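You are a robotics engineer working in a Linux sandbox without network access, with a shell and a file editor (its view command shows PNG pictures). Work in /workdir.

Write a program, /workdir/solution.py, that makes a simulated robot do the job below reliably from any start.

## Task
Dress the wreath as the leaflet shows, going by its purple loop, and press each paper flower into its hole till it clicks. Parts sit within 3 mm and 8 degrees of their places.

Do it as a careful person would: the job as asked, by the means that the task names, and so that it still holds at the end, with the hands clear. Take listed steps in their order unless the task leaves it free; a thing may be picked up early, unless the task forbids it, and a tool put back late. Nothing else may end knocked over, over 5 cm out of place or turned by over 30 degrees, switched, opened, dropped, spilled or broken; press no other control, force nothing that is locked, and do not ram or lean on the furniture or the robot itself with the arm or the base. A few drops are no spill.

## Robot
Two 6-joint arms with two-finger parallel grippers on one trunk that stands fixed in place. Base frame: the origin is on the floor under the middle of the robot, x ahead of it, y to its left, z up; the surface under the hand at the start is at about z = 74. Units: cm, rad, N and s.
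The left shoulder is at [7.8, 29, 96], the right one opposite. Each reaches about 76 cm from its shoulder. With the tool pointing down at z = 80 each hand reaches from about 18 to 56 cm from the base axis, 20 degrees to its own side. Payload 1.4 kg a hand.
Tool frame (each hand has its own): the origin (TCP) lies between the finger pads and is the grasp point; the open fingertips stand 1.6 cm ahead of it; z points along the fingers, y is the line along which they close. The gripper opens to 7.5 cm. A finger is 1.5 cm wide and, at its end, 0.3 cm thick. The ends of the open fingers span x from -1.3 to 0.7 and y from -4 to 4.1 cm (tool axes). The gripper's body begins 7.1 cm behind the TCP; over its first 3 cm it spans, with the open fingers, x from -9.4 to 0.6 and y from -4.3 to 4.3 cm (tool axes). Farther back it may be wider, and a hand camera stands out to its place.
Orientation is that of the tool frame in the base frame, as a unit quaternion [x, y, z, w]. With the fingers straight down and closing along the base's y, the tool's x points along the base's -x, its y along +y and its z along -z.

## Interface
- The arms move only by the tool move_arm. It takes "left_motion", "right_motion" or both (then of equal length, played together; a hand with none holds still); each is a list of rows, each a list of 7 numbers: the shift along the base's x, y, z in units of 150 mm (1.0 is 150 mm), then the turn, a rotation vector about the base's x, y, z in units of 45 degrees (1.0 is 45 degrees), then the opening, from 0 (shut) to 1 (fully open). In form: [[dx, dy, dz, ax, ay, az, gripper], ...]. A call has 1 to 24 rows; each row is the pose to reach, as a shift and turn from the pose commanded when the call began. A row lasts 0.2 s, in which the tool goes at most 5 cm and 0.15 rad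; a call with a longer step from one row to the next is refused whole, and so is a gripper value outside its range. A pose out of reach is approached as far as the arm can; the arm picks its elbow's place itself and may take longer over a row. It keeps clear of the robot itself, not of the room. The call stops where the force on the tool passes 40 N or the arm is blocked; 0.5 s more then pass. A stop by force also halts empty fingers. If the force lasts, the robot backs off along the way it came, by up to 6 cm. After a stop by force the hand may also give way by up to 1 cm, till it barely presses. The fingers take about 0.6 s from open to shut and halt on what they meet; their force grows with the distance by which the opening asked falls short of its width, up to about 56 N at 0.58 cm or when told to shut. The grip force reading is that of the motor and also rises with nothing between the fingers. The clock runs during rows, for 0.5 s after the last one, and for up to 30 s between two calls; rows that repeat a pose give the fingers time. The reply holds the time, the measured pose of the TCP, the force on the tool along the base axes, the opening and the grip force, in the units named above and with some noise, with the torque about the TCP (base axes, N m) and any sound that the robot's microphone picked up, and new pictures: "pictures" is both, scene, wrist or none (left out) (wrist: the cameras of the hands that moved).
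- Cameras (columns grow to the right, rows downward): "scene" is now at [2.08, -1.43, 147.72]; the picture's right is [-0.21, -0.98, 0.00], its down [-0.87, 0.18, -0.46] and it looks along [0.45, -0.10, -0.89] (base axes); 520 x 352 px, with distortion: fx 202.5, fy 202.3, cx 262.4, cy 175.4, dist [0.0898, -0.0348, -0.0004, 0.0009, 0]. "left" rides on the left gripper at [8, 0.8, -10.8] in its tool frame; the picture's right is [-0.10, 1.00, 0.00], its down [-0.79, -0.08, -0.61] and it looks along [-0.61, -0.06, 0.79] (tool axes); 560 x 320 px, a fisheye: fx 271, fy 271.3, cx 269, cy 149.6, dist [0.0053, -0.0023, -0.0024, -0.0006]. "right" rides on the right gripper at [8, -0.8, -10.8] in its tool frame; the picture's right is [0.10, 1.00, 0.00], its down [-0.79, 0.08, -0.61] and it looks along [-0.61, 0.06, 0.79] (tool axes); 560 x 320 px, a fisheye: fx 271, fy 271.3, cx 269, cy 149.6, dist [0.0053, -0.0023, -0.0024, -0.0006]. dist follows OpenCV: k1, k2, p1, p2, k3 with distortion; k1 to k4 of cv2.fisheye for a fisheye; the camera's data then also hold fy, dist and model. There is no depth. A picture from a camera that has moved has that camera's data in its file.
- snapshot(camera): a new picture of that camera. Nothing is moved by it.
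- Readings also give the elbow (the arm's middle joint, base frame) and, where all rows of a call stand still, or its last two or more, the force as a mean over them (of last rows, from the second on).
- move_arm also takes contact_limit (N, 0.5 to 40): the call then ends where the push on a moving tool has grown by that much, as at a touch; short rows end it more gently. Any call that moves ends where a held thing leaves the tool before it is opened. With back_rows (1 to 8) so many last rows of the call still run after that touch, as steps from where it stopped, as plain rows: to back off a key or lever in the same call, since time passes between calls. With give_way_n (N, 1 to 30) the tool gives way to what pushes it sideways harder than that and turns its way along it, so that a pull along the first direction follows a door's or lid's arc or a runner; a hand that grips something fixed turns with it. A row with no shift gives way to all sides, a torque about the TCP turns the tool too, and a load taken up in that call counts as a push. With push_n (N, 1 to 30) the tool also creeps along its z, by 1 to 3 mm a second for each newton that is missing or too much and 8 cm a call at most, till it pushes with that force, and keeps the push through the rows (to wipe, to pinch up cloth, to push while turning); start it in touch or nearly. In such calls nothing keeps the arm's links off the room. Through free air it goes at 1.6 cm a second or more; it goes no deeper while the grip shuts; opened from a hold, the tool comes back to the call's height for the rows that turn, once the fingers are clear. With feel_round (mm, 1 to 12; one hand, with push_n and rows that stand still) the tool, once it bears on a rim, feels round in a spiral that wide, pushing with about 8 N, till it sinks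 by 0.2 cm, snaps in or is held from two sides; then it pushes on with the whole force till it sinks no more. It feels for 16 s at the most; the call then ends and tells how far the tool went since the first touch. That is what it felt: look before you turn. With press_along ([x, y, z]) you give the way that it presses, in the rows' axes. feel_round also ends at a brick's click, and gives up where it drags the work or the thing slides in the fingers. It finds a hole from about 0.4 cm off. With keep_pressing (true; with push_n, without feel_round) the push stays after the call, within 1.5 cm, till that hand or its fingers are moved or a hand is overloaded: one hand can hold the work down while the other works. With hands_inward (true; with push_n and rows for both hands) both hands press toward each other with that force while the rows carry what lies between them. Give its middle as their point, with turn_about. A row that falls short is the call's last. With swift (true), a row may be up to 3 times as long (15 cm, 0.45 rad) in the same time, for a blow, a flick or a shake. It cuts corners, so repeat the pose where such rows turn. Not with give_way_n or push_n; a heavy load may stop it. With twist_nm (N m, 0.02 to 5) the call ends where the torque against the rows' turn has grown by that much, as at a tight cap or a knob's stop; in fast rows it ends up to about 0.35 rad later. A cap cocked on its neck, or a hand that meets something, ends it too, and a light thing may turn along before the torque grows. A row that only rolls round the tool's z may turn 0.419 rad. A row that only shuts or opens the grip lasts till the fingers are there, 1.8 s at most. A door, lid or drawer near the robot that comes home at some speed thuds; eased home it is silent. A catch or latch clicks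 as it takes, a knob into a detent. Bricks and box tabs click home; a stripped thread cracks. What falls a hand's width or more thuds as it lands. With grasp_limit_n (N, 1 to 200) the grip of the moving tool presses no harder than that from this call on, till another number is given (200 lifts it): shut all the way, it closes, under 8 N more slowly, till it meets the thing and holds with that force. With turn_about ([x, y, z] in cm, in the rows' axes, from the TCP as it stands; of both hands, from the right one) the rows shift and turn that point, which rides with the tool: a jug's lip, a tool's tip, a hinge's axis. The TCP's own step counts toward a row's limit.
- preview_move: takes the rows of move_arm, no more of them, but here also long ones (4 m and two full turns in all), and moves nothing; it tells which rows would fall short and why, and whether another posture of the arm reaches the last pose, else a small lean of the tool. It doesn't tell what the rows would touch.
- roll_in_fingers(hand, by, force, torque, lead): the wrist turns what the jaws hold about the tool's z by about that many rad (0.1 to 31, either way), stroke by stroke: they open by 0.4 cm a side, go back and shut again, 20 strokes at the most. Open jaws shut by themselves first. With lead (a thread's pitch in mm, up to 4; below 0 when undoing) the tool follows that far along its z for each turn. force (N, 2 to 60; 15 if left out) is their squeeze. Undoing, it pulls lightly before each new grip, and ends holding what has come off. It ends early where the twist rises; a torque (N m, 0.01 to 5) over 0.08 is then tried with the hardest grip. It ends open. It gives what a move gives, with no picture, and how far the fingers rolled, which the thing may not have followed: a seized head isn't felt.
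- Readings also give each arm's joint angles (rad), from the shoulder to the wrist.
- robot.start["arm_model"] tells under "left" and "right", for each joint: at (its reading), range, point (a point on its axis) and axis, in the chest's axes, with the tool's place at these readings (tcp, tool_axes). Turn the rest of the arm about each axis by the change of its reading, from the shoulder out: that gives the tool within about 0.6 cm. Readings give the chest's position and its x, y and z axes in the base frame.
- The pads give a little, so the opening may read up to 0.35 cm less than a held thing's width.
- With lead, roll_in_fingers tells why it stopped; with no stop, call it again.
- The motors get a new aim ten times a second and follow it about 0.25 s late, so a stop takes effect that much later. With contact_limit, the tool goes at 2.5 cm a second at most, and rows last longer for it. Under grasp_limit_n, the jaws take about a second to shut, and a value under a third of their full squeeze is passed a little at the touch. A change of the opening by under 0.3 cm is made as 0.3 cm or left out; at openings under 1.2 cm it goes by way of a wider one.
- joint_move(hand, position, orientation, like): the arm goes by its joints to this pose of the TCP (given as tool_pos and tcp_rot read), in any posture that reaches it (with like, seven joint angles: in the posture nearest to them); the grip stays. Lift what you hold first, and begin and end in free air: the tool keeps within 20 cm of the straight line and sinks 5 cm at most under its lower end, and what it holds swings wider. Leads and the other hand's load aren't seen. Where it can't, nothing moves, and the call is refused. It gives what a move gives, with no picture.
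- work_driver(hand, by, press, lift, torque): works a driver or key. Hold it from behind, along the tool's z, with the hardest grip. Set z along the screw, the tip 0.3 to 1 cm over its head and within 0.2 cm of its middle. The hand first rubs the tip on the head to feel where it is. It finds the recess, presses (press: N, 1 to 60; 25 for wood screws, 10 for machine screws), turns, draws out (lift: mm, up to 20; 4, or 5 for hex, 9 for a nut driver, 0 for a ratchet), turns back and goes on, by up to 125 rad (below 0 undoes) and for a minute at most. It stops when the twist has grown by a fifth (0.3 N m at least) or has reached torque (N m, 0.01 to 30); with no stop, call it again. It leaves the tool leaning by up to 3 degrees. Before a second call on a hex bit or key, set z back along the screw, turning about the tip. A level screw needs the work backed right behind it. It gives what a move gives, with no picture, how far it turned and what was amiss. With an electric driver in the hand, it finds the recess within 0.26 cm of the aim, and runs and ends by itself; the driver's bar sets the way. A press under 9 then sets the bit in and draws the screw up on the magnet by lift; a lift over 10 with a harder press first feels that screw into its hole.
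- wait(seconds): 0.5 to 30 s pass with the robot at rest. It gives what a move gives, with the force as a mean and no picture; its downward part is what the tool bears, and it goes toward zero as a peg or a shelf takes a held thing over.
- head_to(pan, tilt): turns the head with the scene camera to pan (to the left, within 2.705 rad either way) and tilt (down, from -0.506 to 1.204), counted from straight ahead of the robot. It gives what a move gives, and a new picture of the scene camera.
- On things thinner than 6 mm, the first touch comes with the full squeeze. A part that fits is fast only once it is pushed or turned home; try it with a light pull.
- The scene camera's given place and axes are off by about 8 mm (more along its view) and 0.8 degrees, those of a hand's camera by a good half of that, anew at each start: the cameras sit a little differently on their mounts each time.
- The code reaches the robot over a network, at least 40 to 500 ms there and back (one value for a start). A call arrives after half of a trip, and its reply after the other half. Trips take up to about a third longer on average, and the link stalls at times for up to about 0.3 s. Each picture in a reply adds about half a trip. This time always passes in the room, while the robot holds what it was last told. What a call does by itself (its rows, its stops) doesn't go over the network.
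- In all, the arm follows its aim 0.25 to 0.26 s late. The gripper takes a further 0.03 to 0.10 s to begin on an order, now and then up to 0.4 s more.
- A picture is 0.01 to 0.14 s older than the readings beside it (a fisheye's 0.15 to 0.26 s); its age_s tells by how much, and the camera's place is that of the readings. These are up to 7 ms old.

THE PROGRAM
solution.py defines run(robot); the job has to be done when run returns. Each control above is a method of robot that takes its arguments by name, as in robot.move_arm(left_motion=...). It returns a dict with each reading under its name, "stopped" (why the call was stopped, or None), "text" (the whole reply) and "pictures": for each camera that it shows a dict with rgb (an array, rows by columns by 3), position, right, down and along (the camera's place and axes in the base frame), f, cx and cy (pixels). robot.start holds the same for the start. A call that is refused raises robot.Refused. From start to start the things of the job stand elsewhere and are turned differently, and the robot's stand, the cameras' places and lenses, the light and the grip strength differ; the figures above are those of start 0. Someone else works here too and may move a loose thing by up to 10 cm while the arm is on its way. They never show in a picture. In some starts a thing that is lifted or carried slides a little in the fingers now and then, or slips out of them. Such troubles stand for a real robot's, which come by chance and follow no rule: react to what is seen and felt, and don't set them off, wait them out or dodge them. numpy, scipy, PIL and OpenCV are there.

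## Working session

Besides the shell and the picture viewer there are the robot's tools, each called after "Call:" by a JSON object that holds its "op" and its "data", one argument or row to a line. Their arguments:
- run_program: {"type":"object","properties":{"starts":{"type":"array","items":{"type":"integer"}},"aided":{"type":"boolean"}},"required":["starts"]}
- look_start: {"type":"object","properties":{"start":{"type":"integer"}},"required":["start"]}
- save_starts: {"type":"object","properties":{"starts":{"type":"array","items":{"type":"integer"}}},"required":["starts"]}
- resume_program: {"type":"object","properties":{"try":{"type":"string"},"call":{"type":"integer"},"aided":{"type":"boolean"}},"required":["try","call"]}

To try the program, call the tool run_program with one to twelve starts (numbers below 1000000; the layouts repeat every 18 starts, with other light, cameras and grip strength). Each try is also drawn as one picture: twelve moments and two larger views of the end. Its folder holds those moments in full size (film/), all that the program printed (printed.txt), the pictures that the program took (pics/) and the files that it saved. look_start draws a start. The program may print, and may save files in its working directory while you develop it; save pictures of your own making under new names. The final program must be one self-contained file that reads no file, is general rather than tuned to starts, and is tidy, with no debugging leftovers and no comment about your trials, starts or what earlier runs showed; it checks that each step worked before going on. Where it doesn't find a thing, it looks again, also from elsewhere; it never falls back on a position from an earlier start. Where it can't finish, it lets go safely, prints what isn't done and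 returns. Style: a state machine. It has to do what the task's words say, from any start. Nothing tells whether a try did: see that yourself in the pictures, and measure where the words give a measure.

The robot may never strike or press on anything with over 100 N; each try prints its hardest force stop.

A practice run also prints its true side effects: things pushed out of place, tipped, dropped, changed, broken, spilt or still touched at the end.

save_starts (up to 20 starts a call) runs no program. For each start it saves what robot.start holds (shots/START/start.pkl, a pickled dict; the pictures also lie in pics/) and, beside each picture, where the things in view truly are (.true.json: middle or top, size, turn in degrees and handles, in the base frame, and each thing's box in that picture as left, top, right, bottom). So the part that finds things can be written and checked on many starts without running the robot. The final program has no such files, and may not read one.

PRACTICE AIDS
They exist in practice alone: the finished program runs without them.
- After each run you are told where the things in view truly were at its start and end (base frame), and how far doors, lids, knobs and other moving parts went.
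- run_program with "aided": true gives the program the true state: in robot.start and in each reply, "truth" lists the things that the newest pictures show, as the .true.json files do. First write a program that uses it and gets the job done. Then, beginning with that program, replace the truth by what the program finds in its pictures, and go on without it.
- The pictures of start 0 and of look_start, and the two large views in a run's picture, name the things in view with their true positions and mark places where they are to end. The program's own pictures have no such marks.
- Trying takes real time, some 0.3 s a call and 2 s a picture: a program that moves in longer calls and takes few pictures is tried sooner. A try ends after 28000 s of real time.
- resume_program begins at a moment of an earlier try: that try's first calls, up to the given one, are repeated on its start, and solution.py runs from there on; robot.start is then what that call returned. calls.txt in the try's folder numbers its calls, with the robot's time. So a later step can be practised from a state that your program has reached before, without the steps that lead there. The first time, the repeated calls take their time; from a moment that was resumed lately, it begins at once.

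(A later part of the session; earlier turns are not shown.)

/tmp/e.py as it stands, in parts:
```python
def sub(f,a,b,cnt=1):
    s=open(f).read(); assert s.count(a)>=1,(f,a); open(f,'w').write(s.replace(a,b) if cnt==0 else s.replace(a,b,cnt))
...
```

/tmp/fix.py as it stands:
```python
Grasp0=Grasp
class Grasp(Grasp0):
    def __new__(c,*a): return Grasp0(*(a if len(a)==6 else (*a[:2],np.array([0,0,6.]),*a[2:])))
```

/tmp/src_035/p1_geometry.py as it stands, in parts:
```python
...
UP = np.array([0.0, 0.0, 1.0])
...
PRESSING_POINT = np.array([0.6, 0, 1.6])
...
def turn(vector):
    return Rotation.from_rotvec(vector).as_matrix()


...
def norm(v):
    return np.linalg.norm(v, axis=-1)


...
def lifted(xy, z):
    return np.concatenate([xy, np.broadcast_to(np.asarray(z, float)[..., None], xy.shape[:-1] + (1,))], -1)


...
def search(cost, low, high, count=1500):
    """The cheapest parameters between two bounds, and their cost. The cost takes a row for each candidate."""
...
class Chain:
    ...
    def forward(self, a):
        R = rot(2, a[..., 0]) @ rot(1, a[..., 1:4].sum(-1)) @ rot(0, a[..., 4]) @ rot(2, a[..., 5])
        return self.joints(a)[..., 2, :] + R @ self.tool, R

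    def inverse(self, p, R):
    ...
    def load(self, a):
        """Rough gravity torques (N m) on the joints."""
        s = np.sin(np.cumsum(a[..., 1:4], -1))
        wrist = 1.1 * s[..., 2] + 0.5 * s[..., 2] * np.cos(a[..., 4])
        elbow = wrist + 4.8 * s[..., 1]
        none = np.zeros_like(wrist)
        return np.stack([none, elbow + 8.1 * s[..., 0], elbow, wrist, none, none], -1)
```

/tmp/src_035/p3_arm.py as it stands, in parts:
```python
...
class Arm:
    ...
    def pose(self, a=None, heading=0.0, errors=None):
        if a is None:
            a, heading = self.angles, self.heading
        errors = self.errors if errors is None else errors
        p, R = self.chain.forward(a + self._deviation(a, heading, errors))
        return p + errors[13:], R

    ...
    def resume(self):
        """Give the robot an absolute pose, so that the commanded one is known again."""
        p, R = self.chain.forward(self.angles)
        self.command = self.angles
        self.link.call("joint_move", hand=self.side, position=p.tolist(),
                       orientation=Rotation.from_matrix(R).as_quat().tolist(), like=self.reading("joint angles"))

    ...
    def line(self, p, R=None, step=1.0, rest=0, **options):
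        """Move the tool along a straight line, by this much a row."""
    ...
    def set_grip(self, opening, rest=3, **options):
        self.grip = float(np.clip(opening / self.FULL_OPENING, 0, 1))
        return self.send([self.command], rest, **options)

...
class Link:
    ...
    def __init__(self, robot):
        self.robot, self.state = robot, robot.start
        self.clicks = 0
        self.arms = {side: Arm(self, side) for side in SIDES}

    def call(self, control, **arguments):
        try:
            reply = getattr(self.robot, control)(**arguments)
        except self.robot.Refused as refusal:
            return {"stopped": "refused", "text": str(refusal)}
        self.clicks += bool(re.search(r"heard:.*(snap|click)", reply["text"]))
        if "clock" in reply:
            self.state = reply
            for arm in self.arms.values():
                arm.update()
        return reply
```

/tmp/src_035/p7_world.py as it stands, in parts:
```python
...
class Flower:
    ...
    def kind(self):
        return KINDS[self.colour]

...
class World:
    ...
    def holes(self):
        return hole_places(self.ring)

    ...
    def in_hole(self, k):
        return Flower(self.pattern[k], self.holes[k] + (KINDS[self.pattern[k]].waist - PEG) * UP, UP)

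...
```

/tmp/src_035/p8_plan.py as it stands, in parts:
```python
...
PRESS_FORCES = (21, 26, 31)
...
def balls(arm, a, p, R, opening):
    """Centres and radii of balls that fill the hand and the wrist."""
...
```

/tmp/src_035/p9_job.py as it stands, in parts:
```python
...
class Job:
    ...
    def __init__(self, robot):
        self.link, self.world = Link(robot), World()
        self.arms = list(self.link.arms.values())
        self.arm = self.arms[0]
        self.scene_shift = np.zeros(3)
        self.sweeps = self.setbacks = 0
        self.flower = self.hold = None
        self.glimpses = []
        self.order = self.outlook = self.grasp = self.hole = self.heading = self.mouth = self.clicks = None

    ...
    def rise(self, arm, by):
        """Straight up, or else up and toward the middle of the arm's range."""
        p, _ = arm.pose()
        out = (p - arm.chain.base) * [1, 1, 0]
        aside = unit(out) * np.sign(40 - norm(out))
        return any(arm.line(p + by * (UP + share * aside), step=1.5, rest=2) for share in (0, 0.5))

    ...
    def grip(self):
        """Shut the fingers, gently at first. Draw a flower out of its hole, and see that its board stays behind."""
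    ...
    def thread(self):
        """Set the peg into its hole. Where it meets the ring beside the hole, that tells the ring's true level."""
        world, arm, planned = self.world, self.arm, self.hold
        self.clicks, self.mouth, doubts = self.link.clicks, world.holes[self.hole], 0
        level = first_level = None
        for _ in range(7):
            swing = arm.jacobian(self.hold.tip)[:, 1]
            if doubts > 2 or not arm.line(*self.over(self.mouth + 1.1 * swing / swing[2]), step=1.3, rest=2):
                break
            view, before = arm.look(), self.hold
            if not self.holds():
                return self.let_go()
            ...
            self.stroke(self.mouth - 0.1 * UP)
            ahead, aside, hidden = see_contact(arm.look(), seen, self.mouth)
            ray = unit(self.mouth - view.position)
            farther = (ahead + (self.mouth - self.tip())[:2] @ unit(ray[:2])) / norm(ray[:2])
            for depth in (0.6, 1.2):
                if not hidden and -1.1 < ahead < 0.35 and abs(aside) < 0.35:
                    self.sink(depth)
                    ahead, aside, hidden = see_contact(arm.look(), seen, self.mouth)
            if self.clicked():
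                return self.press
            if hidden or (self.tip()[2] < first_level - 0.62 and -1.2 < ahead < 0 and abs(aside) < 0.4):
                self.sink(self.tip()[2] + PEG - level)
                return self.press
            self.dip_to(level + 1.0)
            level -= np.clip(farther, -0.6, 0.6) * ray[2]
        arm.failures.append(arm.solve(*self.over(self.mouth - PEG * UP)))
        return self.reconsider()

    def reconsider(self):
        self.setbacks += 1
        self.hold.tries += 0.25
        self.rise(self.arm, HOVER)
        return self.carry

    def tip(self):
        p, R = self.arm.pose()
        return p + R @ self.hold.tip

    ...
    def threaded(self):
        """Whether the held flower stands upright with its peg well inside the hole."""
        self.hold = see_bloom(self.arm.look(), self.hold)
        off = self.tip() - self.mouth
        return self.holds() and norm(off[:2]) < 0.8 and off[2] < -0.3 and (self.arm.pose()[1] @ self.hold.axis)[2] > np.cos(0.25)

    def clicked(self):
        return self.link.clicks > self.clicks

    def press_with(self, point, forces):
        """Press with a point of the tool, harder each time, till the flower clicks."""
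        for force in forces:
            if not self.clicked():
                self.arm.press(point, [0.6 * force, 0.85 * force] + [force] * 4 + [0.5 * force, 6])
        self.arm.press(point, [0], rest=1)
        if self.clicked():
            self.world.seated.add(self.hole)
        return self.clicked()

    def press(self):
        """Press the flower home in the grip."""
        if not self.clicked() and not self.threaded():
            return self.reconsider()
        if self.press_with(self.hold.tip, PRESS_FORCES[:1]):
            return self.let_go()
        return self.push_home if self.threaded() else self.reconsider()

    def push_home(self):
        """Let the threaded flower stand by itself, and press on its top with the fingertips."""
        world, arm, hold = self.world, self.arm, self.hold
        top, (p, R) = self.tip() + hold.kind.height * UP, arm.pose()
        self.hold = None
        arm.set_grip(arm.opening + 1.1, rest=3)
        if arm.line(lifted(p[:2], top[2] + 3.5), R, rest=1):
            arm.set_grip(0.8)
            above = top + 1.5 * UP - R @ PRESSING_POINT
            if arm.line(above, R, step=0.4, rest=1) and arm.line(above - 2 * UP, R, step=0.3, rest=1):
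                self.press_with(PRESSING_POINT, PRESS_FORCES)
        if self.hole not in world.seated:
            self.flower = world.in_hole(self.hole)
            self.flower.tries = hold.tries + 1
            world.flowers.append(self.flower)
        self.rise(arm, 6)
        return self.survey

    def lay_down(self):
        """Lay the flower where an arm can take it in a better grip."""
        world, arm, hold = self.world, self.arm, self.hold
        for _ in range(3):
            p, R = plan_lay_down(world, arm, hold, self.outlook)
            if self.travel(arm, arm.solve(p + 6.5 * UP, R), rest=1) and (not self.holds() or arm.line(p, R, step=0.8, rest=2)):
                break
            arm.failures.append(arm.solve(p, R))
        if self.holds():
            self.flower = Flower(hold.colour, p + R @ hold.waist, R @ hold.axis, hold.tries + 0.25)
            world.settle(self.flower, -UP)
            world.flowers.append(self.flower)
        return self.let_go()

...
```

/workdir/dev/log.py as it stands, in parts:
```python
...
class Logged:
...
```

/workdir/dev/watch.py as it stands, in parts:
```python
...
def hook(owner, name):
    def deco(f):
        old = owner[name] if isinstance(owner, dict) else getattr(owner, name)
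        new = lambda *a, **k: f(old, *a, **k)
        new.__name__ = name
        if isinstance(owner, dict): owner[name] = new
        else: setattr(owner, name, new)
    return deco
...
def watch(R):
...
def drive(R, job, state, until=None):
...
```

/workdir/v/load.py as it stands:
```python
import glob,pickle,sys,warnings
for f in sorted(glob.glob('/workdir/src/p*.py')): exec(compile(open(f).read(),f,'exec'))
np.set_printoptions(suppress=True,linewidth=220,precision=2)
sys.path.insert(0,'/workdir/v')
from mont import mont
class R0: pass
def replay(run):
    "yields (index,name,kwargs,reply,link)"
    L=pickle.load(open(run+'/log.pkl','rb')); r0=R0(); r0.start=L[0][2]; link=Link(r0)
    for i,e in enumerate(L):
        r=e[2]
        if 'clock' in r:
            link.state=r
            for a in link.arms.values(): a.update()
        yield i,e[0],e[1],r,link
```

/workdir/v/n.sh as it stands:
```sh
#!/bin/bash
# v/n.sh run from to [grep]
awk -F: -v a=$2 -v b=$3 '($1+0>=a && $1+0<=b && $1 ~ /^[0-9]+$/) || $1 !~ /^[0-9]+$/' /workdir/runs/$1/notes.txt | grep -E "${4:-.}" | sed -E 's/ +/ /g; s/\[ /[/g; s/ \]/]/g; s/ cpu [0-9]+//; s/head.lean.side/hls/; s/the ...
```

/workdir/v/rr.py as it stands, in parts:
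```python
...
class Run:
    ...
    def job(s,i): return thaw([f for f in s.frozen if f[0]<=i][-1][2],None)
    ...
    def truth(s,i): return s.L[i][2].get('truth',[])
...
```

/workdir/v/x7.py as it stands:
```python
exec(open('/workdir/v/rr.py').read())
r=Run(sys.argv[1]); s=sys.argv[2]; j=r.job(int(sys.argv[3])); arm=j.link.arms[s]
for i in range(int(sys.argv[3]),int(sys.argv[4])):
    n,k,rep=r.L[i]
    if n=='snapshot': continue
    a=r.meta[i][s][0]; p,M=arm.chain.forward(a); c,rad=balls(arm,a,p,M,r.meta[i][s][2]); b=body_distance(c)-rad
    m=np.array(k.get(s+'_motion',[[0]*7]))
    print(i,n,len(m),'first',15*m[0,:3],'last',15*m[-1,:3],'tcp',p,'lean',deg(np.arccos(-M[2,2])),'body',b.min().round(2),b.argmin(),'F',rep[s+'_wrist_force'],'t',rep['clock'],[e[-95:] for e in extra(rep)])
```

View /workdir/runs/036_start3739/film.png

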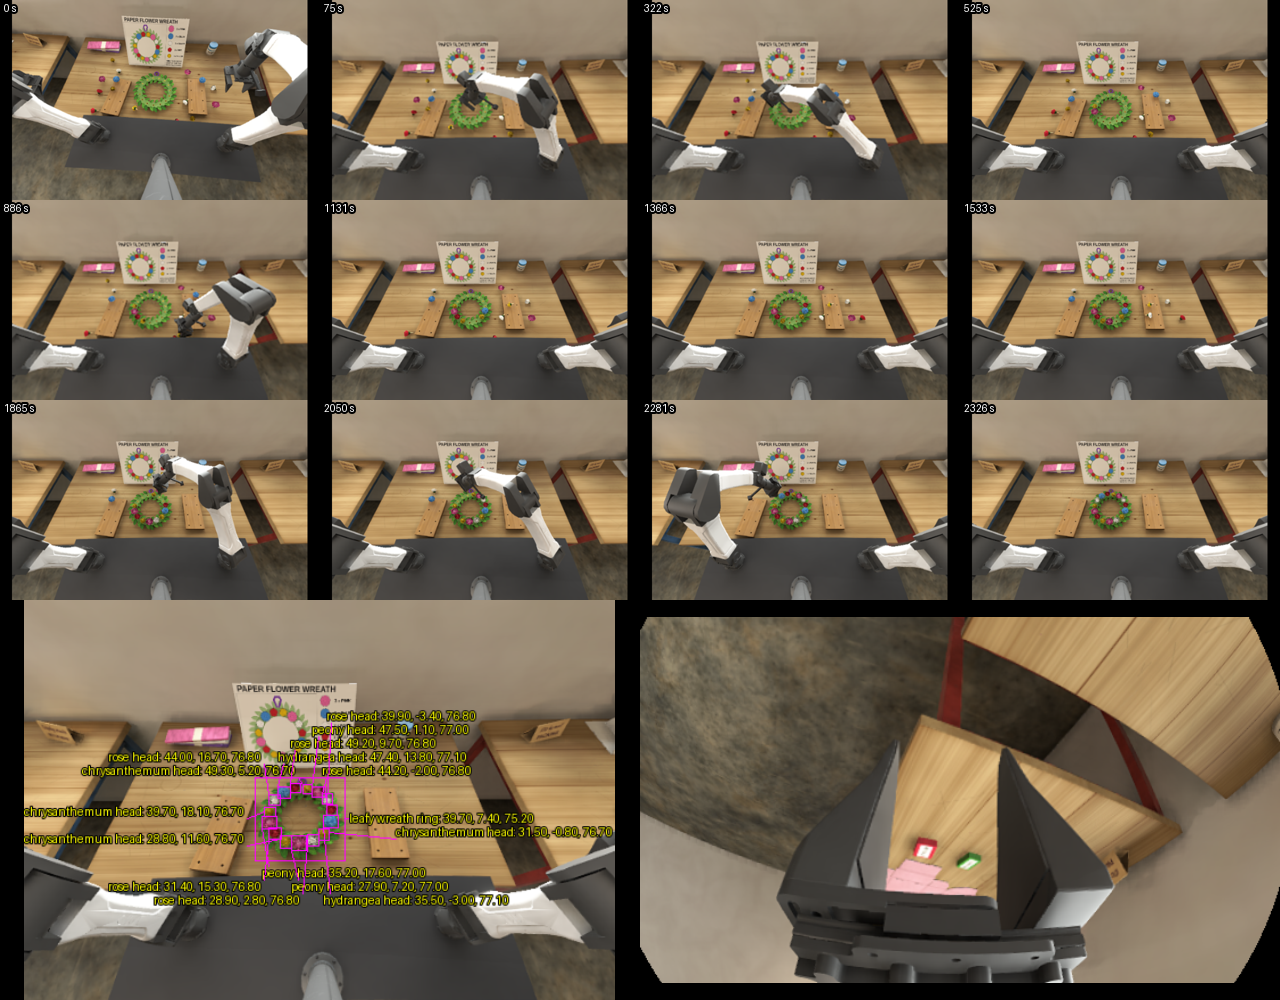

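```bash
cd /workdir; W=190 v/n.sh 036_start3739 365 392 | head -40; echo; W=190 v/n.sh 036_start3767 92 122 | head -40; echo; W=190 v/n.sh 036_start3789 338 356 | head -30
```

```text
369: !! move_arm ['heard: snap']
370: pressed 21.0 lever [5.8 -2.9 0.6] o 0.74 true z -1.4] t1
372: SURVEY clock 710.4 left yellow [37.4 35.7 77.5] t0 az0 tries 0.25 hole 8
375: seated 4 missing 0 ring [38.69 7.24 0.02] boards [33.53 32.53 -0.15 37.56 -21.68 0.02]
375: ghost red [17.5 -8. 76.8] ? tries 0
375: INSPECT clock 714.8 right yellow [20.8 -18.2 76.8] ? tries 0 hole 5
381: fit t 3 [19.96 -17.57 76.61] slip [0.04 0.01 0.] like 0.95
381: locate True 2 yellow [20. -17.6 76.7] t0 az180 tries 0.25 centre [20. -17.6 76.2] truth chrys [20.1, -18.1, 76.2] t0
381: PLAN clock 727.8 right yellow [20. -17.6 76.7] t0 az180 tries 0.25 hole 5
381: grasp left cost 10.22 hls [-129, 41, -20] [5.62 0.1 0.72 0.34] slant 41 skew -20 gap 0.02 4
381: grasp right cost 9.69 hls [-25, -27, 5] [7.34 0.01 0.51 -0.07] slant -27 skew 5 gap 0.78 6
381: TAKE clock 727.8 right yellow [20. -17.6 76.7] t0 az180 tries 0.25 hole 5
382: !! move_arm ['heard: thud']
384: locate False 3 yellow [20. -17.6 76.7] t0 az180 tries 0.25 centre [20. -17.6 76.2] truth chrys [19.2, -12.2, 76.2] t180
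384: SURVEY clock 739.6 right yellow [20. -17.6 76.7] ? tries 1.25 hole 5
387: seated 4 missing 0 ring [38.72 7.25 0.02] boards [33.53 32.54 -0.16 37.58 -21.7 0.01]
387: INSPECT clock 743.9 right yellow [20.2 -11.8 76.8] ? tries 0 hole 5

92: pressed 21.0 lever [-6.4 -0.8 -0.] o 3.76 true z -1.2] t2
94: threaded True [-0.04 0.05 -1.35] tilt 3 waist [-0.36 0. 0.76] slant 27 skew -4 tip [0.84 0.2 3.17] true z -1.2] t2
94: PUSH_HOME clock 213.6 right yellow [45.9 -47.4 76.7] t0 az-180 tries 0.25 hole 5
100: !! move_arm ['heard: snap']
101: pressed 21.0 lever [-6. -0.5 -0.1] o 0.97 true z -1.4] t0
103: SURVEY clock 234.1 right yellow [45.9 -47.4 76.7] t0 az-180 tries 0.25 hole 5
106: seated 1 missing 0 ring [42.69 -3.26 0.01] boards [42.49 25.75 -0.07 42.55 -32.87 -0.01]
106: ghost red [22.2 -69.5 76.8] ? tries 0
106: INSPECT clock 239.4 left yellow [24.2 23.2 76.8] ? tries 0 hole 8
110: !! move_arm ['heard: thud, thud, thud, thud']
112: locate False 2 yellow [24.2 23. 76.8] ? tries 0.25 centre [24.2 23. 76.8] truth peony [36.1, 17.9, 76.5] t0
112: SURVEY clock 252.7 left yellow [24.2 23. 76.8] ? tries 0.25 hole 8
115: seated 1 missing 0 ring [42.72 -3.26 0.01] boards [42.49 25.75 -0.07 42.58 -32.88 -0.01]
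115: ghost red [22.2 -69.5 76.8] ? tries 0
115: INSPECT clock 258.1 left yellow [29. 35. 76.8] ? tries 0 hole 8
121: fit t 178 [29.36 35.25 75.78] slip [-0.01 -0.07 -0.05] like 0.9
121: locate True 2 yellow [29.4 35.2 75.7] t180 az-151 tries 0.25 centre [29.4 35.2 76.2] truth chrys [29.6, 35.2, 76.2] t180
121: PLAN clock 272.9 left yellow [29.4 35.2 75.7] t180 az-151 tries 0.25 hole 8
121: grasp left cost 14.82 hls [-50, 51, 1] [6.04 0.38 0.58 0.38] slant -129 skew -1 gap 0.45 18
121: grasp right cost 17.48 hls [61, 54, 0] [5.74 -0.26 0.9 0.31] slant -126 skew 0 gap 0.0 25
121: TAKE clock 272.9 left yellow [29.4 35.2 75.7] t180 az-151 tries 0.25 hole 8

340: contact out spot [-0.45 0.07] believed [0.13 -0.05 -0.39] level -0.26 true z -0.3] t1
342: contact IN spot [-0.98 0.02] believed [0.12 -0.09 -0.89] level -0.26 true z -0.7] t1
343: PRESS clock 771.2 left yellow [49. 20.4 77.3] t0 az-180 tries 1.5 hole 11
344: threaded True [0.14 -0.02 -1.32] tilt 3 waist [-0.06 -0.01 1.03] slant 31 skew -7 tip [1.32 0.3 3.32] true z -1.3] t1
345: !! move_arm ['heard: snap']
346: pressed 21.0 lever [-8.3 1.3 -0.2] o 3.75 true z -1.4] t0
347: !! move_arm ['heard: pop']
349: SURVEY clock 781.5 left yellow [49. 20.4 77.3] t0 az-180 tries 1.5 hole 11
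352: seated 5 missing 0 ring [47.57 -13.01 0.01] boards [51.76 -41.27 -0.06 45.25 16. -0.]
352: INSPECT clock 788.4 left yellow [63.2 30.2 76.8] ? tries 0 hole 0
```

View /workdir/runs/036_start3680/film.png

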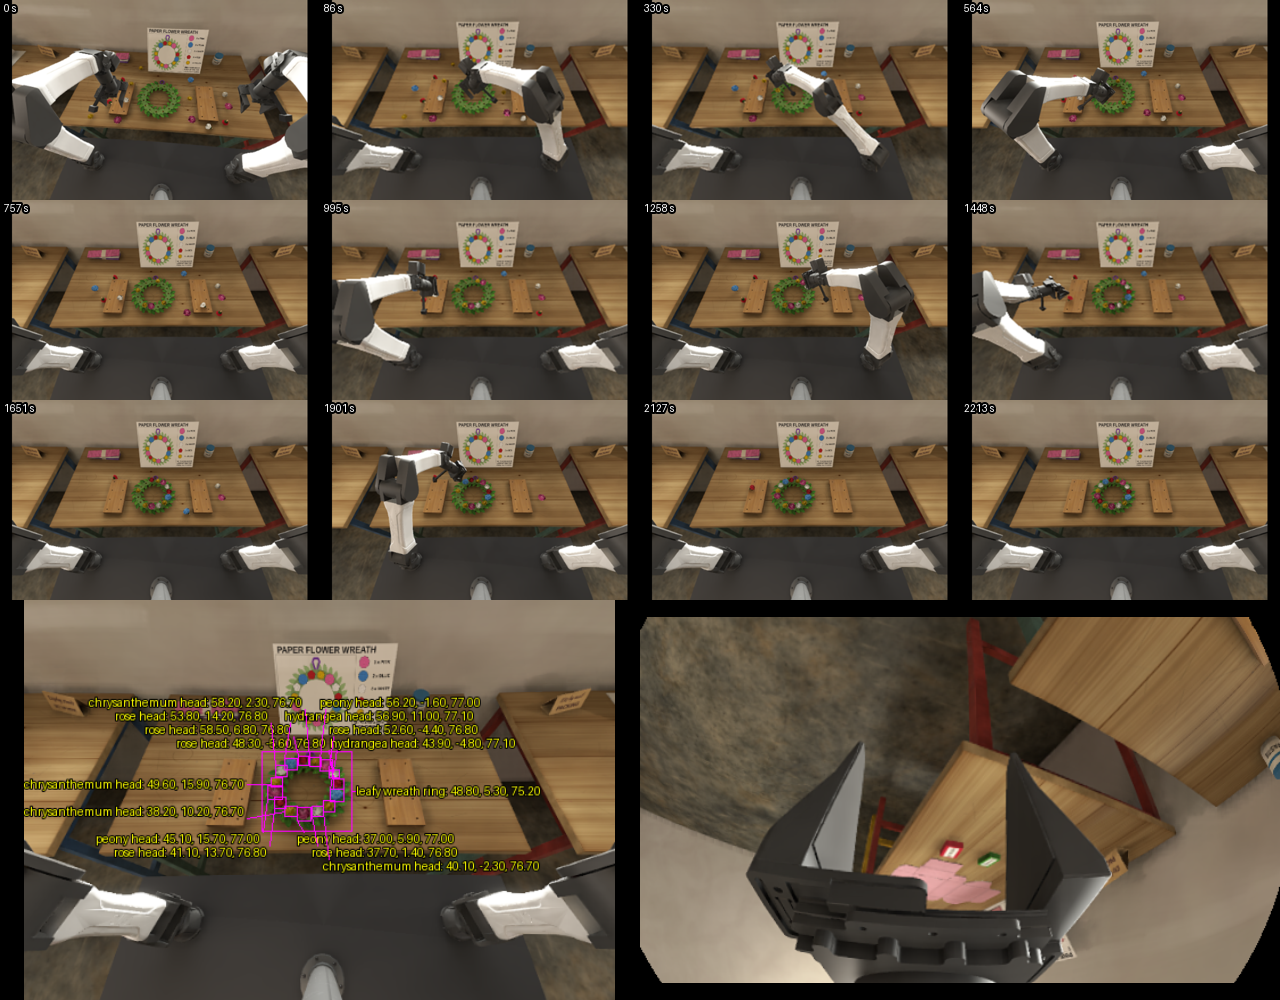

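```bash
cd /workdir; grep -h -o "heard: [a-z, ]*" runs/0*/notes.txt | tr -d "'" | sed 's/heard: //' | tr ',' '\n' | sed 's/ //g' | sort | uniq -c; grep -l "pop" runs/0*/notes.txt; grep "pop" runs/0*/notes.txt | cut -c1-200; python3 v/x7.py 036_start3789 left 341 352 | cut -c1-220; python3 - <<'E'
import sys; sys.argv=['x']
exec(open('/workdir/v/rr.py').read())
r=Run('036_start3789')
for i in range(344,356):
    n,k,rep=r.L[i]; print(i,n,rep.get('left_opening'),rep.get('left_gripper_force'),[ (t['centre'],t['foot_top_z'],t['tilt']) for t in r.truth(i) if 'chrys' in t['name'] and abs(t['centre'][1]+2.4)<1])
print(r.L[347][2]['text'][:1500])
E
```

```text
     15 crack
      1 pop
    917 snap
     23 thud
runs/036_start3789/notes.txt
runs/036_start3789/notes.txt:347:    !! move_arm  ['heard: pop']
341 move_arm 5 first [ 0.25 -0.13  0.3 ] last [ 0.26 -0.13 -0.26] tcp [48.98 -1.46 78.02] lean 27 body 20.82 48 F [1.1, -1.1, 3.3] t 768.6 []
343 move_arm 5 first [0.12 0.23 0.06] last [ 0.18  0.28 -0.41] tcp [49.14 -1.34 77.52] lean 27 body 20.96 48 F [-2.6, 3.1, 3.7] t 771.2 []
345 move_arm 10 first [-2.2   1.52 -2.24] last [-1.87  1.13 -1.36] tcp [49.01 -1.43 77.37] lean 27 body 20.85 48 F [-3.2, 1.3, 6.9] t 775.0 ['heard: snap']
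347 move_arm 2 first [ 2.09 -1.78  2.76] last [ 2.09 -1.78  2.76] tcp [49.16 -1.58 77.61] lean 27 body 20.99 48 F [-5.4, 3.7, -0.2] t 777.1 ['heard: pop']
348 move_arm 3 first [0. 0. 0.] last [0. 0. 0.] tcp [49.16 -1.58 77.61] lean 27 body 20.99 48 F [-4.0, 2.3, 0.3] t 778.9 []
349 move_arm 8 first [ 1.17 -0.39  2.64] last [ 0.9  -0.09  9.68] tcp [49.56 -1.49 85.01] lean 28 body 21.67 48 F [0.0, -0.5, -3.2] t 781.5 []
350 move_arm 24 first [-0.34  0.63 -0.74] last [-36.34  55.32  15.1 ] tcp [ 14.14  54.42 102.05] lean 14 body 10.93 49 F [2.8, 3.3, 3.4] t 787.2 []
351 joint_move 1 first [0 0 0] last [0 0 0] tcp [ 14.13  54.42 102.08] lean 14 body 10.96 49 F [0.3, 0.9, 0.1] t 788.4 []
344 snapshot None None [([48.8, -2.2, 76.8], [74.6, 79.0], 1)]
345 move_arm 3.75 19.4 [([48.7, -2.2, 76.7], [74.5, 78.9], 0)]
346 snapshot None None [([48.7, -2.2, 76.7], [74.5, 78.9], 0)]
347 move_arm 3.75 19.7 [([48.8, -2.3, 76.8], [74.6, 79.0], 0)]
348 move_arm 4.85 0.1 [([48.8, -2.3, 76.8], [74.6, 79.0], 0)]
349 move_arm 4.85 0.1 [([48.8, -2.3, 76.8], [74.6, 79.0], 0)]
350 move_arm 4.85 0.0 [([48.8, -2.3, 76.8], [74.6, 79.0], 0)]
351 joint_move 4.85 0.0 [([48.8, -2.3, 76.8], [74.6, 79.0], 0)]
352 snapshot None None [([48.8, -2.3, 76.8], [74.6, 79.0], 0)]
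353 move_arm 7.45 0.0 [([48.8, -2.3, 76.8], [74.6, 79.0], 0)]
354 move_arm 7.45 0.1 [([48.8, -2.3, 76.8], [74.6, 79.0], 0)]
355 joint_move 7.45 0.1 [([48.8, -2.3, 76.8], [74.6, 79.0], 0)]
clock: 777.1
left_tool_pos: [49.13, -1.5, 77.53]
left_tcp_rot: [0.341, 0.91, -0.108, 0.208]
left_wrist_force: [-5.4, 3.7, -0.2]
left_wrist_torque: [-0.1, -0.06, -0.03]
left_opening: 3.75
left_gripper_force: 19.7
left_joint angles: [0.606, 0.956, 0.0, 1.272, 0.449, 1.466, -0.086]
left_elbow: [25.38, 16.59, 111.2]
right_tool_pos: [14.18, -54.5, 102.08]
right_tcp_rot: [0.586, 0.802, -0.072, 0.096]
right_wrist_force: [-0.9, -0.1, -0.3]
right_wrist_torque: [0.02, 0.07, 0.05]
right_opening: 0.78
right_gripper_force: 0.1
right_joint angles: [-1.248, -0.094, 0.0, 1.74, 1.255, 1.576, 0.012]
right_elbow: [5.81, -29.49, 122.3]
left joints allow a turn about the tool's z of: [1.92, -2.094]
chest position: [0.01, -0.01, 96.0]
chest axes: [[1.0, 0.0, -0.0001], [0.0, 1.0, 0.0], [0.0001, 0.0, 1.0]]
head pan, tilt: [-0.002, 1.049]
heard: pop
```

```bash
cd /workdir; grep -h "thud" runs/02[5-8]*/notes.txt runs/036*/notes.txt -H | cut -c1-170; cat > v/x17.py <<'E'
exec(open('/workdir/v/rr.py').read())
run,side,i=sys.argv[1],sys.argv[2],int(sys.argv[3]); pt=np.array(eval(sys.argv[4]))
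r=Run(run); j=r.job(i); arm=j.link.arms[side]
n,k,rep=r.L[i]; m=np.array(k[side+'_motion']); a0=r.meta[i-1][side][0]; p0,R0=arm.chain.forward(a0)
for row in m:
    p=p0+15*row[:3]; R=turn(row[3:6]*np.pi/4)@R0; a=arm.chain.inverse(p,R); pp,RR=arm.pose(a); c,rad=balls(arm,a,pp,RR,7.5); d=norm(c-pt)-rad
    print(pp,d.min().round(1),d.argmin())
print([ (t['centre'],t['tilt']) for q in range(i-3,i+6) for t in r.truth(q) if 'chrys' in t['name'] and norm(np.array(t['centre'])-pt)<15])
E
python3 v/x17.py 036_start3739 right 382 "[20,-17.6,76.7]"; python3 v/x17.py 036_start3767 left 110 "[24.2,23,76.7]"
```

```text
runs/027_start88/notes.txt:229:    !! move_arm  ['heard: thud, thud, thud, thud']
runs/036_start3739/notes.txt:382:    !! move_arm  ['heard: thud']
runs/036_start3767/notes.txt:110:    !! move_arm  ['heard: thud, thud, thud, thud']
[ 23.04 -21.37  84.46] 7.2 19
[ 23.36 -21.57  86.08] 8.8 19
[ 23.37 -21.55  86.69] 9.4 19
[ 23.4  -21.51  87.28] 10.1 19
[ 23.24 -21.23  87.21] 10.1 19
[ 23.14 -20.94  87.09] 10.1 19
[ 22.85 -20.42  86.05] 9.3 19
[ 22.61 -19.91  85.  ] 8.3 19
[ 22.14 -19.27  83.26] 6.7 1
[ 22.05 -19.16  82.94] 6.4 1
[ 22.05 -19.16  82.94] 6.4 1
[ 22.05 -19.16  82.94] 6.4 1
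[([20.1, -18.1, 76.2], 0), ([20.1, -18.1, 76.2], 0), ([20.1, -18.1, 76.2], 0), ([19.2, -12.2, 76.2], 180), ([19.2, -12.2, 76.2], 180), ([19.2, -12.2, 76.2], 180), ([19.2, -12.2, 76.2], 180), ([19.2, -12.2, 76.2], 180), ([19.2, -12.2, 76.2], 180)]
[29.43 22.15 84.6 ] 6.3 0
[28.92 21.83 84.56] 6.3 0
[28.45 21.56 84.52] 6.4 1
[28.03 21.36 84.47] 6.5 1
[27.65 21.23 84.42] 6.8 1
[27.33 21.16 84.37] 7.1 1
[27.06 21.18 84.33] 7.4 1
[26.86 21.26 84.32] 7.7 19
[26.73 21.41 84.33] 7.3 19
[26.68 21.61 84.38] 7.0 18
[26.71 21.87 84.49] 6.9 18
[26.84 22.16 84.65] 7.0 18
[26.89 22.23 84.71] 7.1 18
[26.89 22.23 84.71] 7.1 18
[26.89 22.23 84.71] 7.1 18
[([24.2, 23.0, 76.2], 0), ([24.2, 23.0, 76.2], 0), ([24.2, 23.0, 76.2], 0), ([29.6, 35.2, 76.2], 180), ([29.6, 35.2, 76.2], 180), ([29.6, 35.2, 76.2], 180), ([29.6, 35.2, 76.2], 180), ([29.6, 35.2, 76.2], 180), ([29.6, 35.2, 76.2], 180)]
```

```bash
cd /workdir; cat dev/exp.py; grep -n "clicks\|clicked" dev/*.py v/rr.py /tmp/fix.py | grep -v "^dev/e[0-9]" | head -20; grep -ln "b64\|base64" dev/*.py v/*.py; cat > v/x18.py <<'E'
exec(open('/workdir/v/rr.py').read())
import os
out=[]
for d in sorted(glob.glob(f'/workdir/runs/{sys.argv[1]}_start*')):
    L=pickle.load(open(d+'/log.pkl','rb'))
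    for i,(n,k,rep) in enumerate(e[:3] for e in L):
        if 'snap' in rep.get('text','').split('heard:')[-1][:30] and 'heard' in rep.get('text',''):
            s='left' if 'left_motion' in k else 'right'
            nx=[q for q in range(i+1,min(i+4,len(L))) if L[q][0]=='move_arm']
            if not nx: continue
            r2=L[nx[0]][2]; m=np.array(L[nx[0]][1].get(s+'_motion',[[0]*7]))
            if rep[s+'_opening']>2.5: out.append((r2[s+'_tool_pos'][2]-rep[s+'_tool_pos'][2],15*norm(m[-1,:3]),len(m),r2[s+'_wrist_force'][2],float(d.split('start')[1]),i))
out=np.array(sorted(out)); print(len(out)); print(np.percentile(out[:,0],[5,25,50,75,95,100])); print(out[-8:])
E
python3 v/x18.py 036
```

```text
def true_ring(W):
    a = np.radians(W['yaw'] + 90); return np.array([W['centre'][0] - .9 * np.cos(a), W['centre'][1] - .9 * np.sin(a), a])
def calibrate_truth(link, R, side):
    arm = link.arms[side]
    W = [t for t in R.start['truth'] if 'leafy' in t['name']][0]; ring = true_ring(W)
    c = np.r_[ring[:2], RING_TOP]; rng = np.random.default_rng(0); n = 3000
    Rt = stance(bearing(c - arm.chain.base) + rng.uniform(-1.5, 1.5, n), rng.uniform(-.4, .7, n)) @ rot(2, rng.uniform(-.7, .7, n))
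    look = unit(arm.mount[1] @ [0, -.25, 1]); p = c - apply(Rt, arm.mount[0] + look * rng.uniform(22, 36, n)[:, None])
    a = arm.solve(p, Rt); cam = p + Rt @ arm.mount[0]
    ok = (arm.chain.room(a) > .15) & (p[:, 2] > 87) & (cam[:, 2] > 88) & (p[:, 0] < ring[0] + 8) & ((Rt @ look)[:, 2] < -.6) & (cam[:, 0] > 18)
    a = a[ok]; ch = [a[np.argmin(norm(a - a.mean(0)))]]
    for _ in range(6): ch.append(a[np.argmax(norm((a[:, None] - np.array(ch)) * [2, 2, 2, 1, 1, .7]).min(1))])
    ch.sort(key=lambda a: a[5]); sights = []; views = []
    for a in ch:
        hop(arm, a, rest=4); v = arm.look(); views.append(v); m = number_eyelets(v, ring[2])
        if m: sights.append((v, *m))
    got, q = fit_arm(arm, sights, find_fingertips(views))
    ring = true_ring(near(R, c, 'leafy'))
    arm.errors[13:15] += ring[:2] - got[:2]
    R.note('calib', side, len(sights), 'q', float(q), 'ring off', (got - ring) * [1, 1, 57.3], np.degrees(arm.errors[:6]), arm.errors[6:9], arm.errors[13:])
    R.note('ERRORS', side, arm.errors.tolist())
    return ring
def hop(arm, a, rest=0):
    for lift in (0, .15, .3, .45):
        mid = (arm.angles + a) / 2 - [0, lift, lift / 2, -1.5 * lift, 0, 0]
        p, M = arm.chain.forward(np.vstack([np.linspace(arm.angles, mid, 9), np.linspace(mid, a, 9)]))
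        z = np.minimum(p[:, 2], (p + M @ arm.mount[0])[:, 2])
        if z.min() > min(85, z[0] - .3, z[-1] - .3): break
    if lift: arm.go(mid)
    return arm.go(a, rest=rest)
def park(link, side):
    arm = link.arms[side]; hop(arm, np.array([1.25 * arm.sense, -.1, 1.5, 1.5, 0, 0]))
def state(link, R, side, tag=''):
    arm = link.arms[side]; p, M = arm.pose(); r = link.state
    R.note(tag, 'p', p, 'lean', float(np.degrees(np.arccos(-M[2, 2]))), 'lag', ((arm.angles - arm.command) * 1000).round().astype(int), 'F', r[side + '_wrist_force'], 'o', r[side + '_opening'], r[side + '_gripper_force'], r['stopped'] or '', extra(r) or '')
def near(R, p, name='head'):
    T = [t for t in R.truth if name in t['name']]
    if not T: return None
    return min(T, key=lambda t: norm(np.array(t['centre']) - p))
def tell(R, p):
    t = near(R, p); W = near(R, p, 'leafy')
    if t: R.note('   truth', t['name'][:5], t['centre'], 'tilt', t['tilt'], 'foot', t['foot_top_z'][0], 'wreath', W and W['centre'][:2], W and W['yaw'])
    return t
def restore(R, run, call):
    "link as it was after that call of an earlier try"
    L = pickle.load(open(f'/workdir/runs/{run}/log.pkl', 'rb')); now = R.start; R.start = L[0][2]; link = Link(R); R.start = now
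    cmd = {s: link.arms[s].chain.forward(link.arms[s].angles) for s in SIDES}
    for name, k, r in L[1:call + 1]:
        if 'clock' in r:
            link.state = r
            for a in link.arms.values(): a.update()
        if name == 'joint_move': cmd[k['hand']] = np.array(k['position']), Rotation.from_quat(k['orientation']).as_matrix()
        for s in SIDES:
            if s + '_motion' in k:
                m = np.array(k[s + '_motion'][-1]); cmd[s] = cmd[s][0] + 15 * m[:3], turn(m[3:6] * np.pi / 4) @ cmd[s][1]; link.arms[s].grip = m[6]
    for s in SIDES: link.arms[s].command = link.arms[s].chain.inverse(*cmd[s])
    for l in open(f'/workdir/runs/{run}/notes.txt'):
        if 'ERRORS' in l: link.arms[l.split()[2]].errors = np.array(eval(l[l.index('['):]))
    R.note('restored', list(now.keys())[-6:], link.state['clock'], now.get('clock'))
    return link
132
[0.05 0.09 0.13 0.17 0.21 4.37]
[[   0.21    4.55    3.      0.   3660.    286.  ]
 [   0.21    4.64    3.      1.6  3739.    972.  ]
 [   0.22    4.25    2.     -0.1  3680.    721.  ]
 [   0.23    5.      3.      1.8  3600.    846.  ]
 [   0.23    4.33    2.      0.8  3700.    910.  ]
 [   0.24    5.3     3.      1.2  3700.    863.  ]
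 [   0.24    4.45    2.      1.8  3700.    713.  ]
 [   4.37    6.89    7.     -3.6  3660.    246.  ]]
```

```bash
cd /workdir; cat dev/watch.py; grep -l thaw dev/e*.py; sed -n '340,350p' runs/036_start3789/calls.txt | cut -c1-150
```

```text
import io, copy, zlib
class _Pick(pickle.Pickler):
    def persistent_id(s, o):
        if isinstance(o, Logged): return 'robot'
        if isinstance(o, type) and o.__name__ in ('Job', 'Link', 'Arm', 'Chain', 'World', 'Flower', 'Glimpse', 'Grasp', 'Kind', 'View'): return o.__name__
def freeze(job):
    b = io.BytesIO(); st = job.link.state; job.link.state = {k: v for k, v in st.items() if k != 'pictures'}
    _Pick(b).dump(job); job.link.state = st
    return zlib.compress(b.getvalue(), 1)
def thaw(data, R):
    class U(pickle.Unpickler):
        def persistent_load(s, n): return R if n == 'robot' else globals()[n]
    return U(io.BytesIO(zlib.decompress(data))).load()
def hook(owner, name):
    def deco(f):
        old = owner[name] if isinstance(owner, dict) else getattr(owner, name)
        new = lambda *a, **k: f(old, *a, **k)
        new.__name__ = name
        if isinstance(owner, dict): owner[name] = new
        else: setattr(owner, name, new)
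    return deco
deg = lambda x: int(round(float(np.degrees(x))))
def fl(f):
    return f'{f.colour} {f.waist.round(1)} ' + ('?' if f.axis is None else f't{deg(np.arccos(np.clip(f.axis[2], -1, 1)))} az{deg(bearing(f.axis))}') + f' tries {f.tries}'
def hd(h): return f'waist {h.waist.round(2)} slant {deg(slant_of(h.axis))} skew {deg(np.arcsin(h.axis[1]))} tip {h.tip.round(2)}'
def tr(R, p):
    t = near(R, p)
    return 'truth none' if not t else f"truth {t['name'][:5]} {t['centre']} t{t['tilt']}"
def watch(R):
    R.views = []
    G = globals()
    @hook(Job, 'locate')
    def _(old, s):
        ok = old(s); f = s.flower
        c = f.waist if f.axis is None else f.tip + f.kind.height / 2 * f.axis
        R.note('   locate', ok, len(s.glimpses), fl(f), 'centre', c.round(1), tr(R, c)); return ok
    @hook(G, 'fit_flower')
    def _(old, *a):
        r = old(*a); R.note('   fit t', deg(np.arccos(r[1][2])), r[0], 'slip', r[2], 'like', float(r[3])); return r
    @hook(G, 'plan_grasp')
    def _(old, w, arm, f, *a, **k):
        g = old(w, arm, f, *a, **k); ax = f.axis @ g.R; c, r = balls(arm, arm.solve(g.p, g.R), g.p, g.R, g.opening); gap = w.distance(c) - r
        R.note('   grasp', arm.side, 'cost', float(g.cost), 'head/lean/side', [deg(x) for x in g.numbers[:3]], g.numbers[3:], 'slant', deg(slant_of(ax)), 'skew', deg(np.arcsin(ax[1])), 'gap', float(gap.min()), gap.argmin()); return g
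    @hook(G, 'plan_lay_down')
    def _(old, w, arm, h, *a):
        r = old(w, arm, h, *a); R.note('   lay', 0.0, r[0] + r[1] @ h.waist, 'tilt', deg(np.arccos((r[1] @ h.axis)[2])), 'az', deg(bearing(r[1] @ h.axis))); return r
    @hook(G, 'see_hold')
    def _(old, v, h):
        r = old(v, h); n = r[0] if isinstance(r, tuple) else r; p, M = v.arm.pose(); c = p + M @ (n.tip + n.kind.height / 2 * n.axis)
        R.note('   hold', hd(h), '->', hd(n), 'o', v.arm.opening, 'tilt', deg(np.arccos((M @ n.axis)[2])), c.round(1), tr(R, c)); return r
    @hook(G, 'locate_peg')
    def _(old, v, tip, axis, *a):
        r = old(v, tip, axis, *a); R.peg = (r[0] - landmarks(v, tip, axis)).ravel().round(1), round(float(r[1]), 2); return r
    @hook(G, 'see_peg')
    def _(old, v, h, **k):
        r = old(v, h, **k); R.views.append((len(R.log) - 1, 'peg', h.moved(np.zeros(6)), r and r.moved(np.zeros(6))))
        if not k or not r: p, M = v.arm.pose(); R.note('   peg', *R.peg, r and hd(r), r and f'tilt {deg(np.arccos((M @ r.axis)[2]))}', tr(R, p)[-4:])
        return r
    @hook(G, 'see_contact')
    def _(old, v, h, hole):
        r = old(v, h, hole); p, M = v.arm.pose(); F = rot(2, bearing(hole - v.position)); R.views.append((len(R.log) - 1, 'contact', h.moved(np.zeros(6)), hole)); t = near(R, p)
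        R.note('   contact', 'IN' if r[2] else 'out', 'spot', np.array(r[:2]), 'believed', (p + M @ h.tip - hole) @ F, 'level', float(hole[2] - RING_TOP), 'true z', t and round(t['centre'][2] - t['size'][2] / 2 - RING_TOP, 2), tr(R, p)[-4:]); return r
    @hook(Job, 'threaded')
    def _(old, s):
        r = old(s); p, M = s.arm.pose(); t = near(R, p)
        R.note('   threaded', bool(r), s.tip() - s.mouth, 'tilt', deg(np.arccos((M @ s.hold.axis)[2])), hd(s.hold), 'true z', t and round(t['centre'][2] - t['size'][2] / 2 - RING_TOP, 2), tr(R, p)[-4:]); return r
    @hook(Job, 'descend')
    def _(old, s):
        g = s.grasp; want = (s.flower.waist - g.p) @ g.R; loc = s.locate
        def locate():
            b = s.flower.waist; r = loc(); p, M = s.arm.pose()
            R.note('   lastlook', r, 'kin', (b - p) @ M - want, 'seen', (s.flower.waist - b) @ M, 'waist', (s.flower.waist - p) @ M, 'clear', float(s.glimpses[-1].clear[norm(Glimpse.SPOTS) < 2].mean()), 'elbow', float(s.arm.angles[2])); return r
        s.locate = locate; r = old(s); del s.locate
        if not r: R.note('   descend failed', s.arm.pose()[0] - g.p, s.arm.reading('wrist_force'))
        return r
    @hook(G, 'shows_hole')
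    def _(old, v, place):
        r = old(v, place); R.note('   shows_hole', r, float(on_plan(board_marks(v)[1], place[:2] + circle([0, 0.3, 0.6], 8)).max()), tr(R, place)); return r
    @hook(Arm, 'press')
    def _(old, s, point, forces, **k):
        r = old(s, point, forces, **k); f = max(forces)
        if f:
            F = s.reading('wrist_force'); s.look(); p, M = s.pose(); t = near(R, p)
            R.note('   pressed', float(f), 'lever', (s.jacobian(point)[2, 3:]).round(1), 'o', s.opening, 'true z', t and round(t['centre'][2] - t['size'][2] / 2 - RING_TOP, 2), tr(R, p)[-4:])
        return r
    @hook(G, 'fit_arm')
    def _(old, arm, sights, *a):
        r = old(arm, sights, *a); R.note('   calib', arm.side, len(sights), r[0], float(r[1]), np.degrees(arm.errors[:6]), arm.errors[6:9], arm.errors[13:]); return r
    @hook(G, 'locate_eyelet')
    def _(old, v, hole, tip, axis, reach):
        r = old(v, hole, tip, axis, reach)
        if reach > 1: R.note('   eyelet', r[0] - hole, float(r[1]))
        return r
    @hook(World, 'stray_leaves')
    def _(old, s, v):
        r = old(s, v); W = near(R, np.zeros(3), 'leafy'); R.note('   stray', f'{r:.3f}', 'ring off', W and (s.ring - true_ring(W)) * [1, 1, 57.3]); return r
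    @hook(G, 'plan_insertion')
    def _(old, w, arm, h, k):
        r = old(w, arm, h, k)
        if h.tries: R.note('   insertion', k, float(r[0]), 'heading', deg(r[1]), 'neighbours', (k - 1) % 15 in w.seated, (k + 1) % 15 in w.seated)
        return r
    @hook(Arm, 'land')
    def _(old, s, *a, **k):
        n = len(R.log); r = old(s, *a, **k); 
        if len(R.log) - n > 5: R.note('   land', len(R.log) - n, (r[3:5] * 1000).round(1))
        return r
    @hook(Link, 'call')
    def _(old, s, control, **k):
        r = old(s, control, **k); e = extra(r) if 'clock' in r else []
        if e or r.get('stopped'): R.note('   !!', control, r.get('stopped') or '', e)
        return r
def drive(R, job, state, until=None):
    R.frozen = []; t0 = time.process_time()
    try:
        for _ in range(600):
            name = state.__name__; R.frozen.append((len(R.log) - 1, name, freeze(job)))
            R.note(name.upper(), 'clock', job.link.state['clock'], job.arm.side, fl(job.flower) if job.flower else '', 'hole', job.hole, 'cpu', round(time.process_time() - t0))
            state = state(); w = job.world
            if name == 'prepare': R.note('   pattern', w.pattern == "yellow pink white red blue yellow white pink yellow red pink yellow white blue red".split(), 'ring', w.ring, 'shift', job.scene_shift, 'order', job.order)
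            if name == 'survey':
                R.note('   seated', len(w.seated), 'missing', w.missing(), 'ring', w.ring, 'boards', np.array(w.boards).ravel())
                T = [t for t in R.truth if 'head' in t['name']]; W = near(R, np.zeros(3), 'leafy')
                if W:
                    H = hole_places(true_ring(W))
                    for f in w.flowers:
                        if norm((np.array(near(R, f.waist)['centre']) - f.waist)[:2]) > 3: R.note('   ghost', fl(f))
                    for k in w.seated:
                        t = near(R, H[k])
                        if norm((np.array(t['centre']) - H[k])[:2]) > .35 or t['tilt'] > 6 or abs(t['centre'][2] - t['size'][2] / 2 - RING_TOP + PEG) > .2: R.note('   BAD SEAT', k, H[k], t)
            if state is None or (until and until(job, name)): break
        job.finish()
    except Exception: R.note(traceback.format_exc()); print(traceback.format_exc())
    finally:
        R.note('END seated', len(job.world.seated), 'clock', job.link.state['clock']); R.save(); pickle.dump([(i, n, *[x.__dict__ if isinstance(x, Flower) else x for x in a]) for i, n, *a in R.views], open('views.pkl', 'wb')); pickle.dump(R.frozen, open('frozen.pkl', 'wb'))
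def resume(R, run, call):
    i, name, data = [f for f in pickle.load(open(f'/workdir/runs/{run}/frozen.pkl', 'rb')) if f[0] == call][0]
    job = thaw(data, R); return job, getattr(job, name)
340 766.3 s snapshot
341 768.6 s move_arm
342 769.0 s snapshot
343 771.2 s move_arm
344 771.7 s snapshot
345 775.0 s move_arm
346 775.5 s snapshot
347 777.1 s move_arm
348 778.9 s move_arm
349 781.5 s move_arm
350 787.2 s move_arm
```

```bash
cd /workdir; python3 - <<'E'
exec(open('/tmp/e.py').read())
A='/workdir/src/p3_arm.py'; J='/workdir/src/p9_job.py'
sub(A,'''        self.clicks = 0
''','''        self.clicked = False  # whether a flower has clicked in, and has not popped out since
''')
sub(A,'''        self.clicks += bool(re.search(r"heard:.*(snap|click)", reply["text"]))
''','''        for sound in re.findall(r"snap|click|pop", " ".join(re.findall(r"heard:.*", reply["text"]))):
            self.clicked = sound != "pop"
''')
sub(J,' = self.mouth = self.clicks = None',' = self.mouth = None')
sub(J,'self.clicks, self.mouth, doubts = self.link.clicks, world.holes[self.hole], 0','self.link.clicked, self.mouth, doubts = False, world.holes[self.hole], 0')
sub(J,'''            if self.clicked():
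                return self.press
''','''            if self.link.clicked:
                return self.press
''')
s=open(J).read(); a=s.index('    def clicked(self):'); b=s.index('    def lay_down(self):')
s=s[:a]+'''    def press_with(self, point, forces):
        """Press with a point of the tool, harder each time, till the flower clicks. Ease off so as not to tug at it."""
        for force in forces:
            if not self.link.clicked:
                self.arm.press(point, [0.6 * force, 0.85 * force] + [force] * 4 + [0.5 * force, 6])
        self.arm.press(point, [4.5, 3, 1.5], rest=1)

    def press(self):
        """Press the flower home in the grip."""
        if not (self.link.clicked or self.threaded()):
            return self.reconsider()
        self.press_with(self.hold.tip, PRESS_FORCES[:1])
        return self.release if self.link.clicked or self.threaded() else self.reconsider()

    def release(self):
        """Let the threaded flower stand by itself. If it is not fast yet, press on its top with the fingertips."""
        world, arm, hold = self.world, self.arm, self.hold
        top, (p, R) = self.tip() + hold.kind.height * UP, arm.pose()
        self.hold = None
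        arm.set_grip(arm.opening + 1.1, rest=3)
        if arm.line(lifted(p[:2], top[2] + 3.5), R, rest=1) and not self.link.clicked:
            arm.set_grip(0.8)
            above = top + 1.5 * UP - R @ PRESSING_POINT
            if arm.line(above, R, step=0.4, rest=1) and arm.line(above - 2 * UP, R, step=0.3, rest=1):
                self.press_with(PRESSING_POINT, PRESS_FORCES)
        self.rise(arm, 5)
        if self.link.clicked:
            world.seated.add(self.hole)
        else:
            self.flower = world.in_hole(self.hole)
            self.flower.tries = hold.tries + 1
            world.flowers.append(self.flower)
        return self.survey

'''+s[b:]
open(J,'w').write(s)
E
grep -n "push_home\|clicks\|clicked()" src/p*.py; cat > dev/e18.py <<'E'
def run(robot):
    R = Logged(robot); watch(R); job, state = resume(R, '036_start3789', 343); job.link.clicked = False; n = []
    @hook(Arm, 'press')
    def _(old, s, point, forces, **k):
        if forces[0] == 4.5 and not n and OLD: forces = [0]; n.append(1)
        return old(s, point, forces, **k)
    drive(R, job, state, lambda j, n: n == 'survey')
OLD = True
E
dev/mk.sh dev/e18.py
```

```text
src/p1_geometry.py:9:hole (lay_down), a wreath that has been moved (find_wreath) and a flower that does not click in the grip (push_home).
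src/p9_job.py:413:        """Press with a point of the tool, harder each time, till the flower clicks. Ease off so as not to tug at it."""
```

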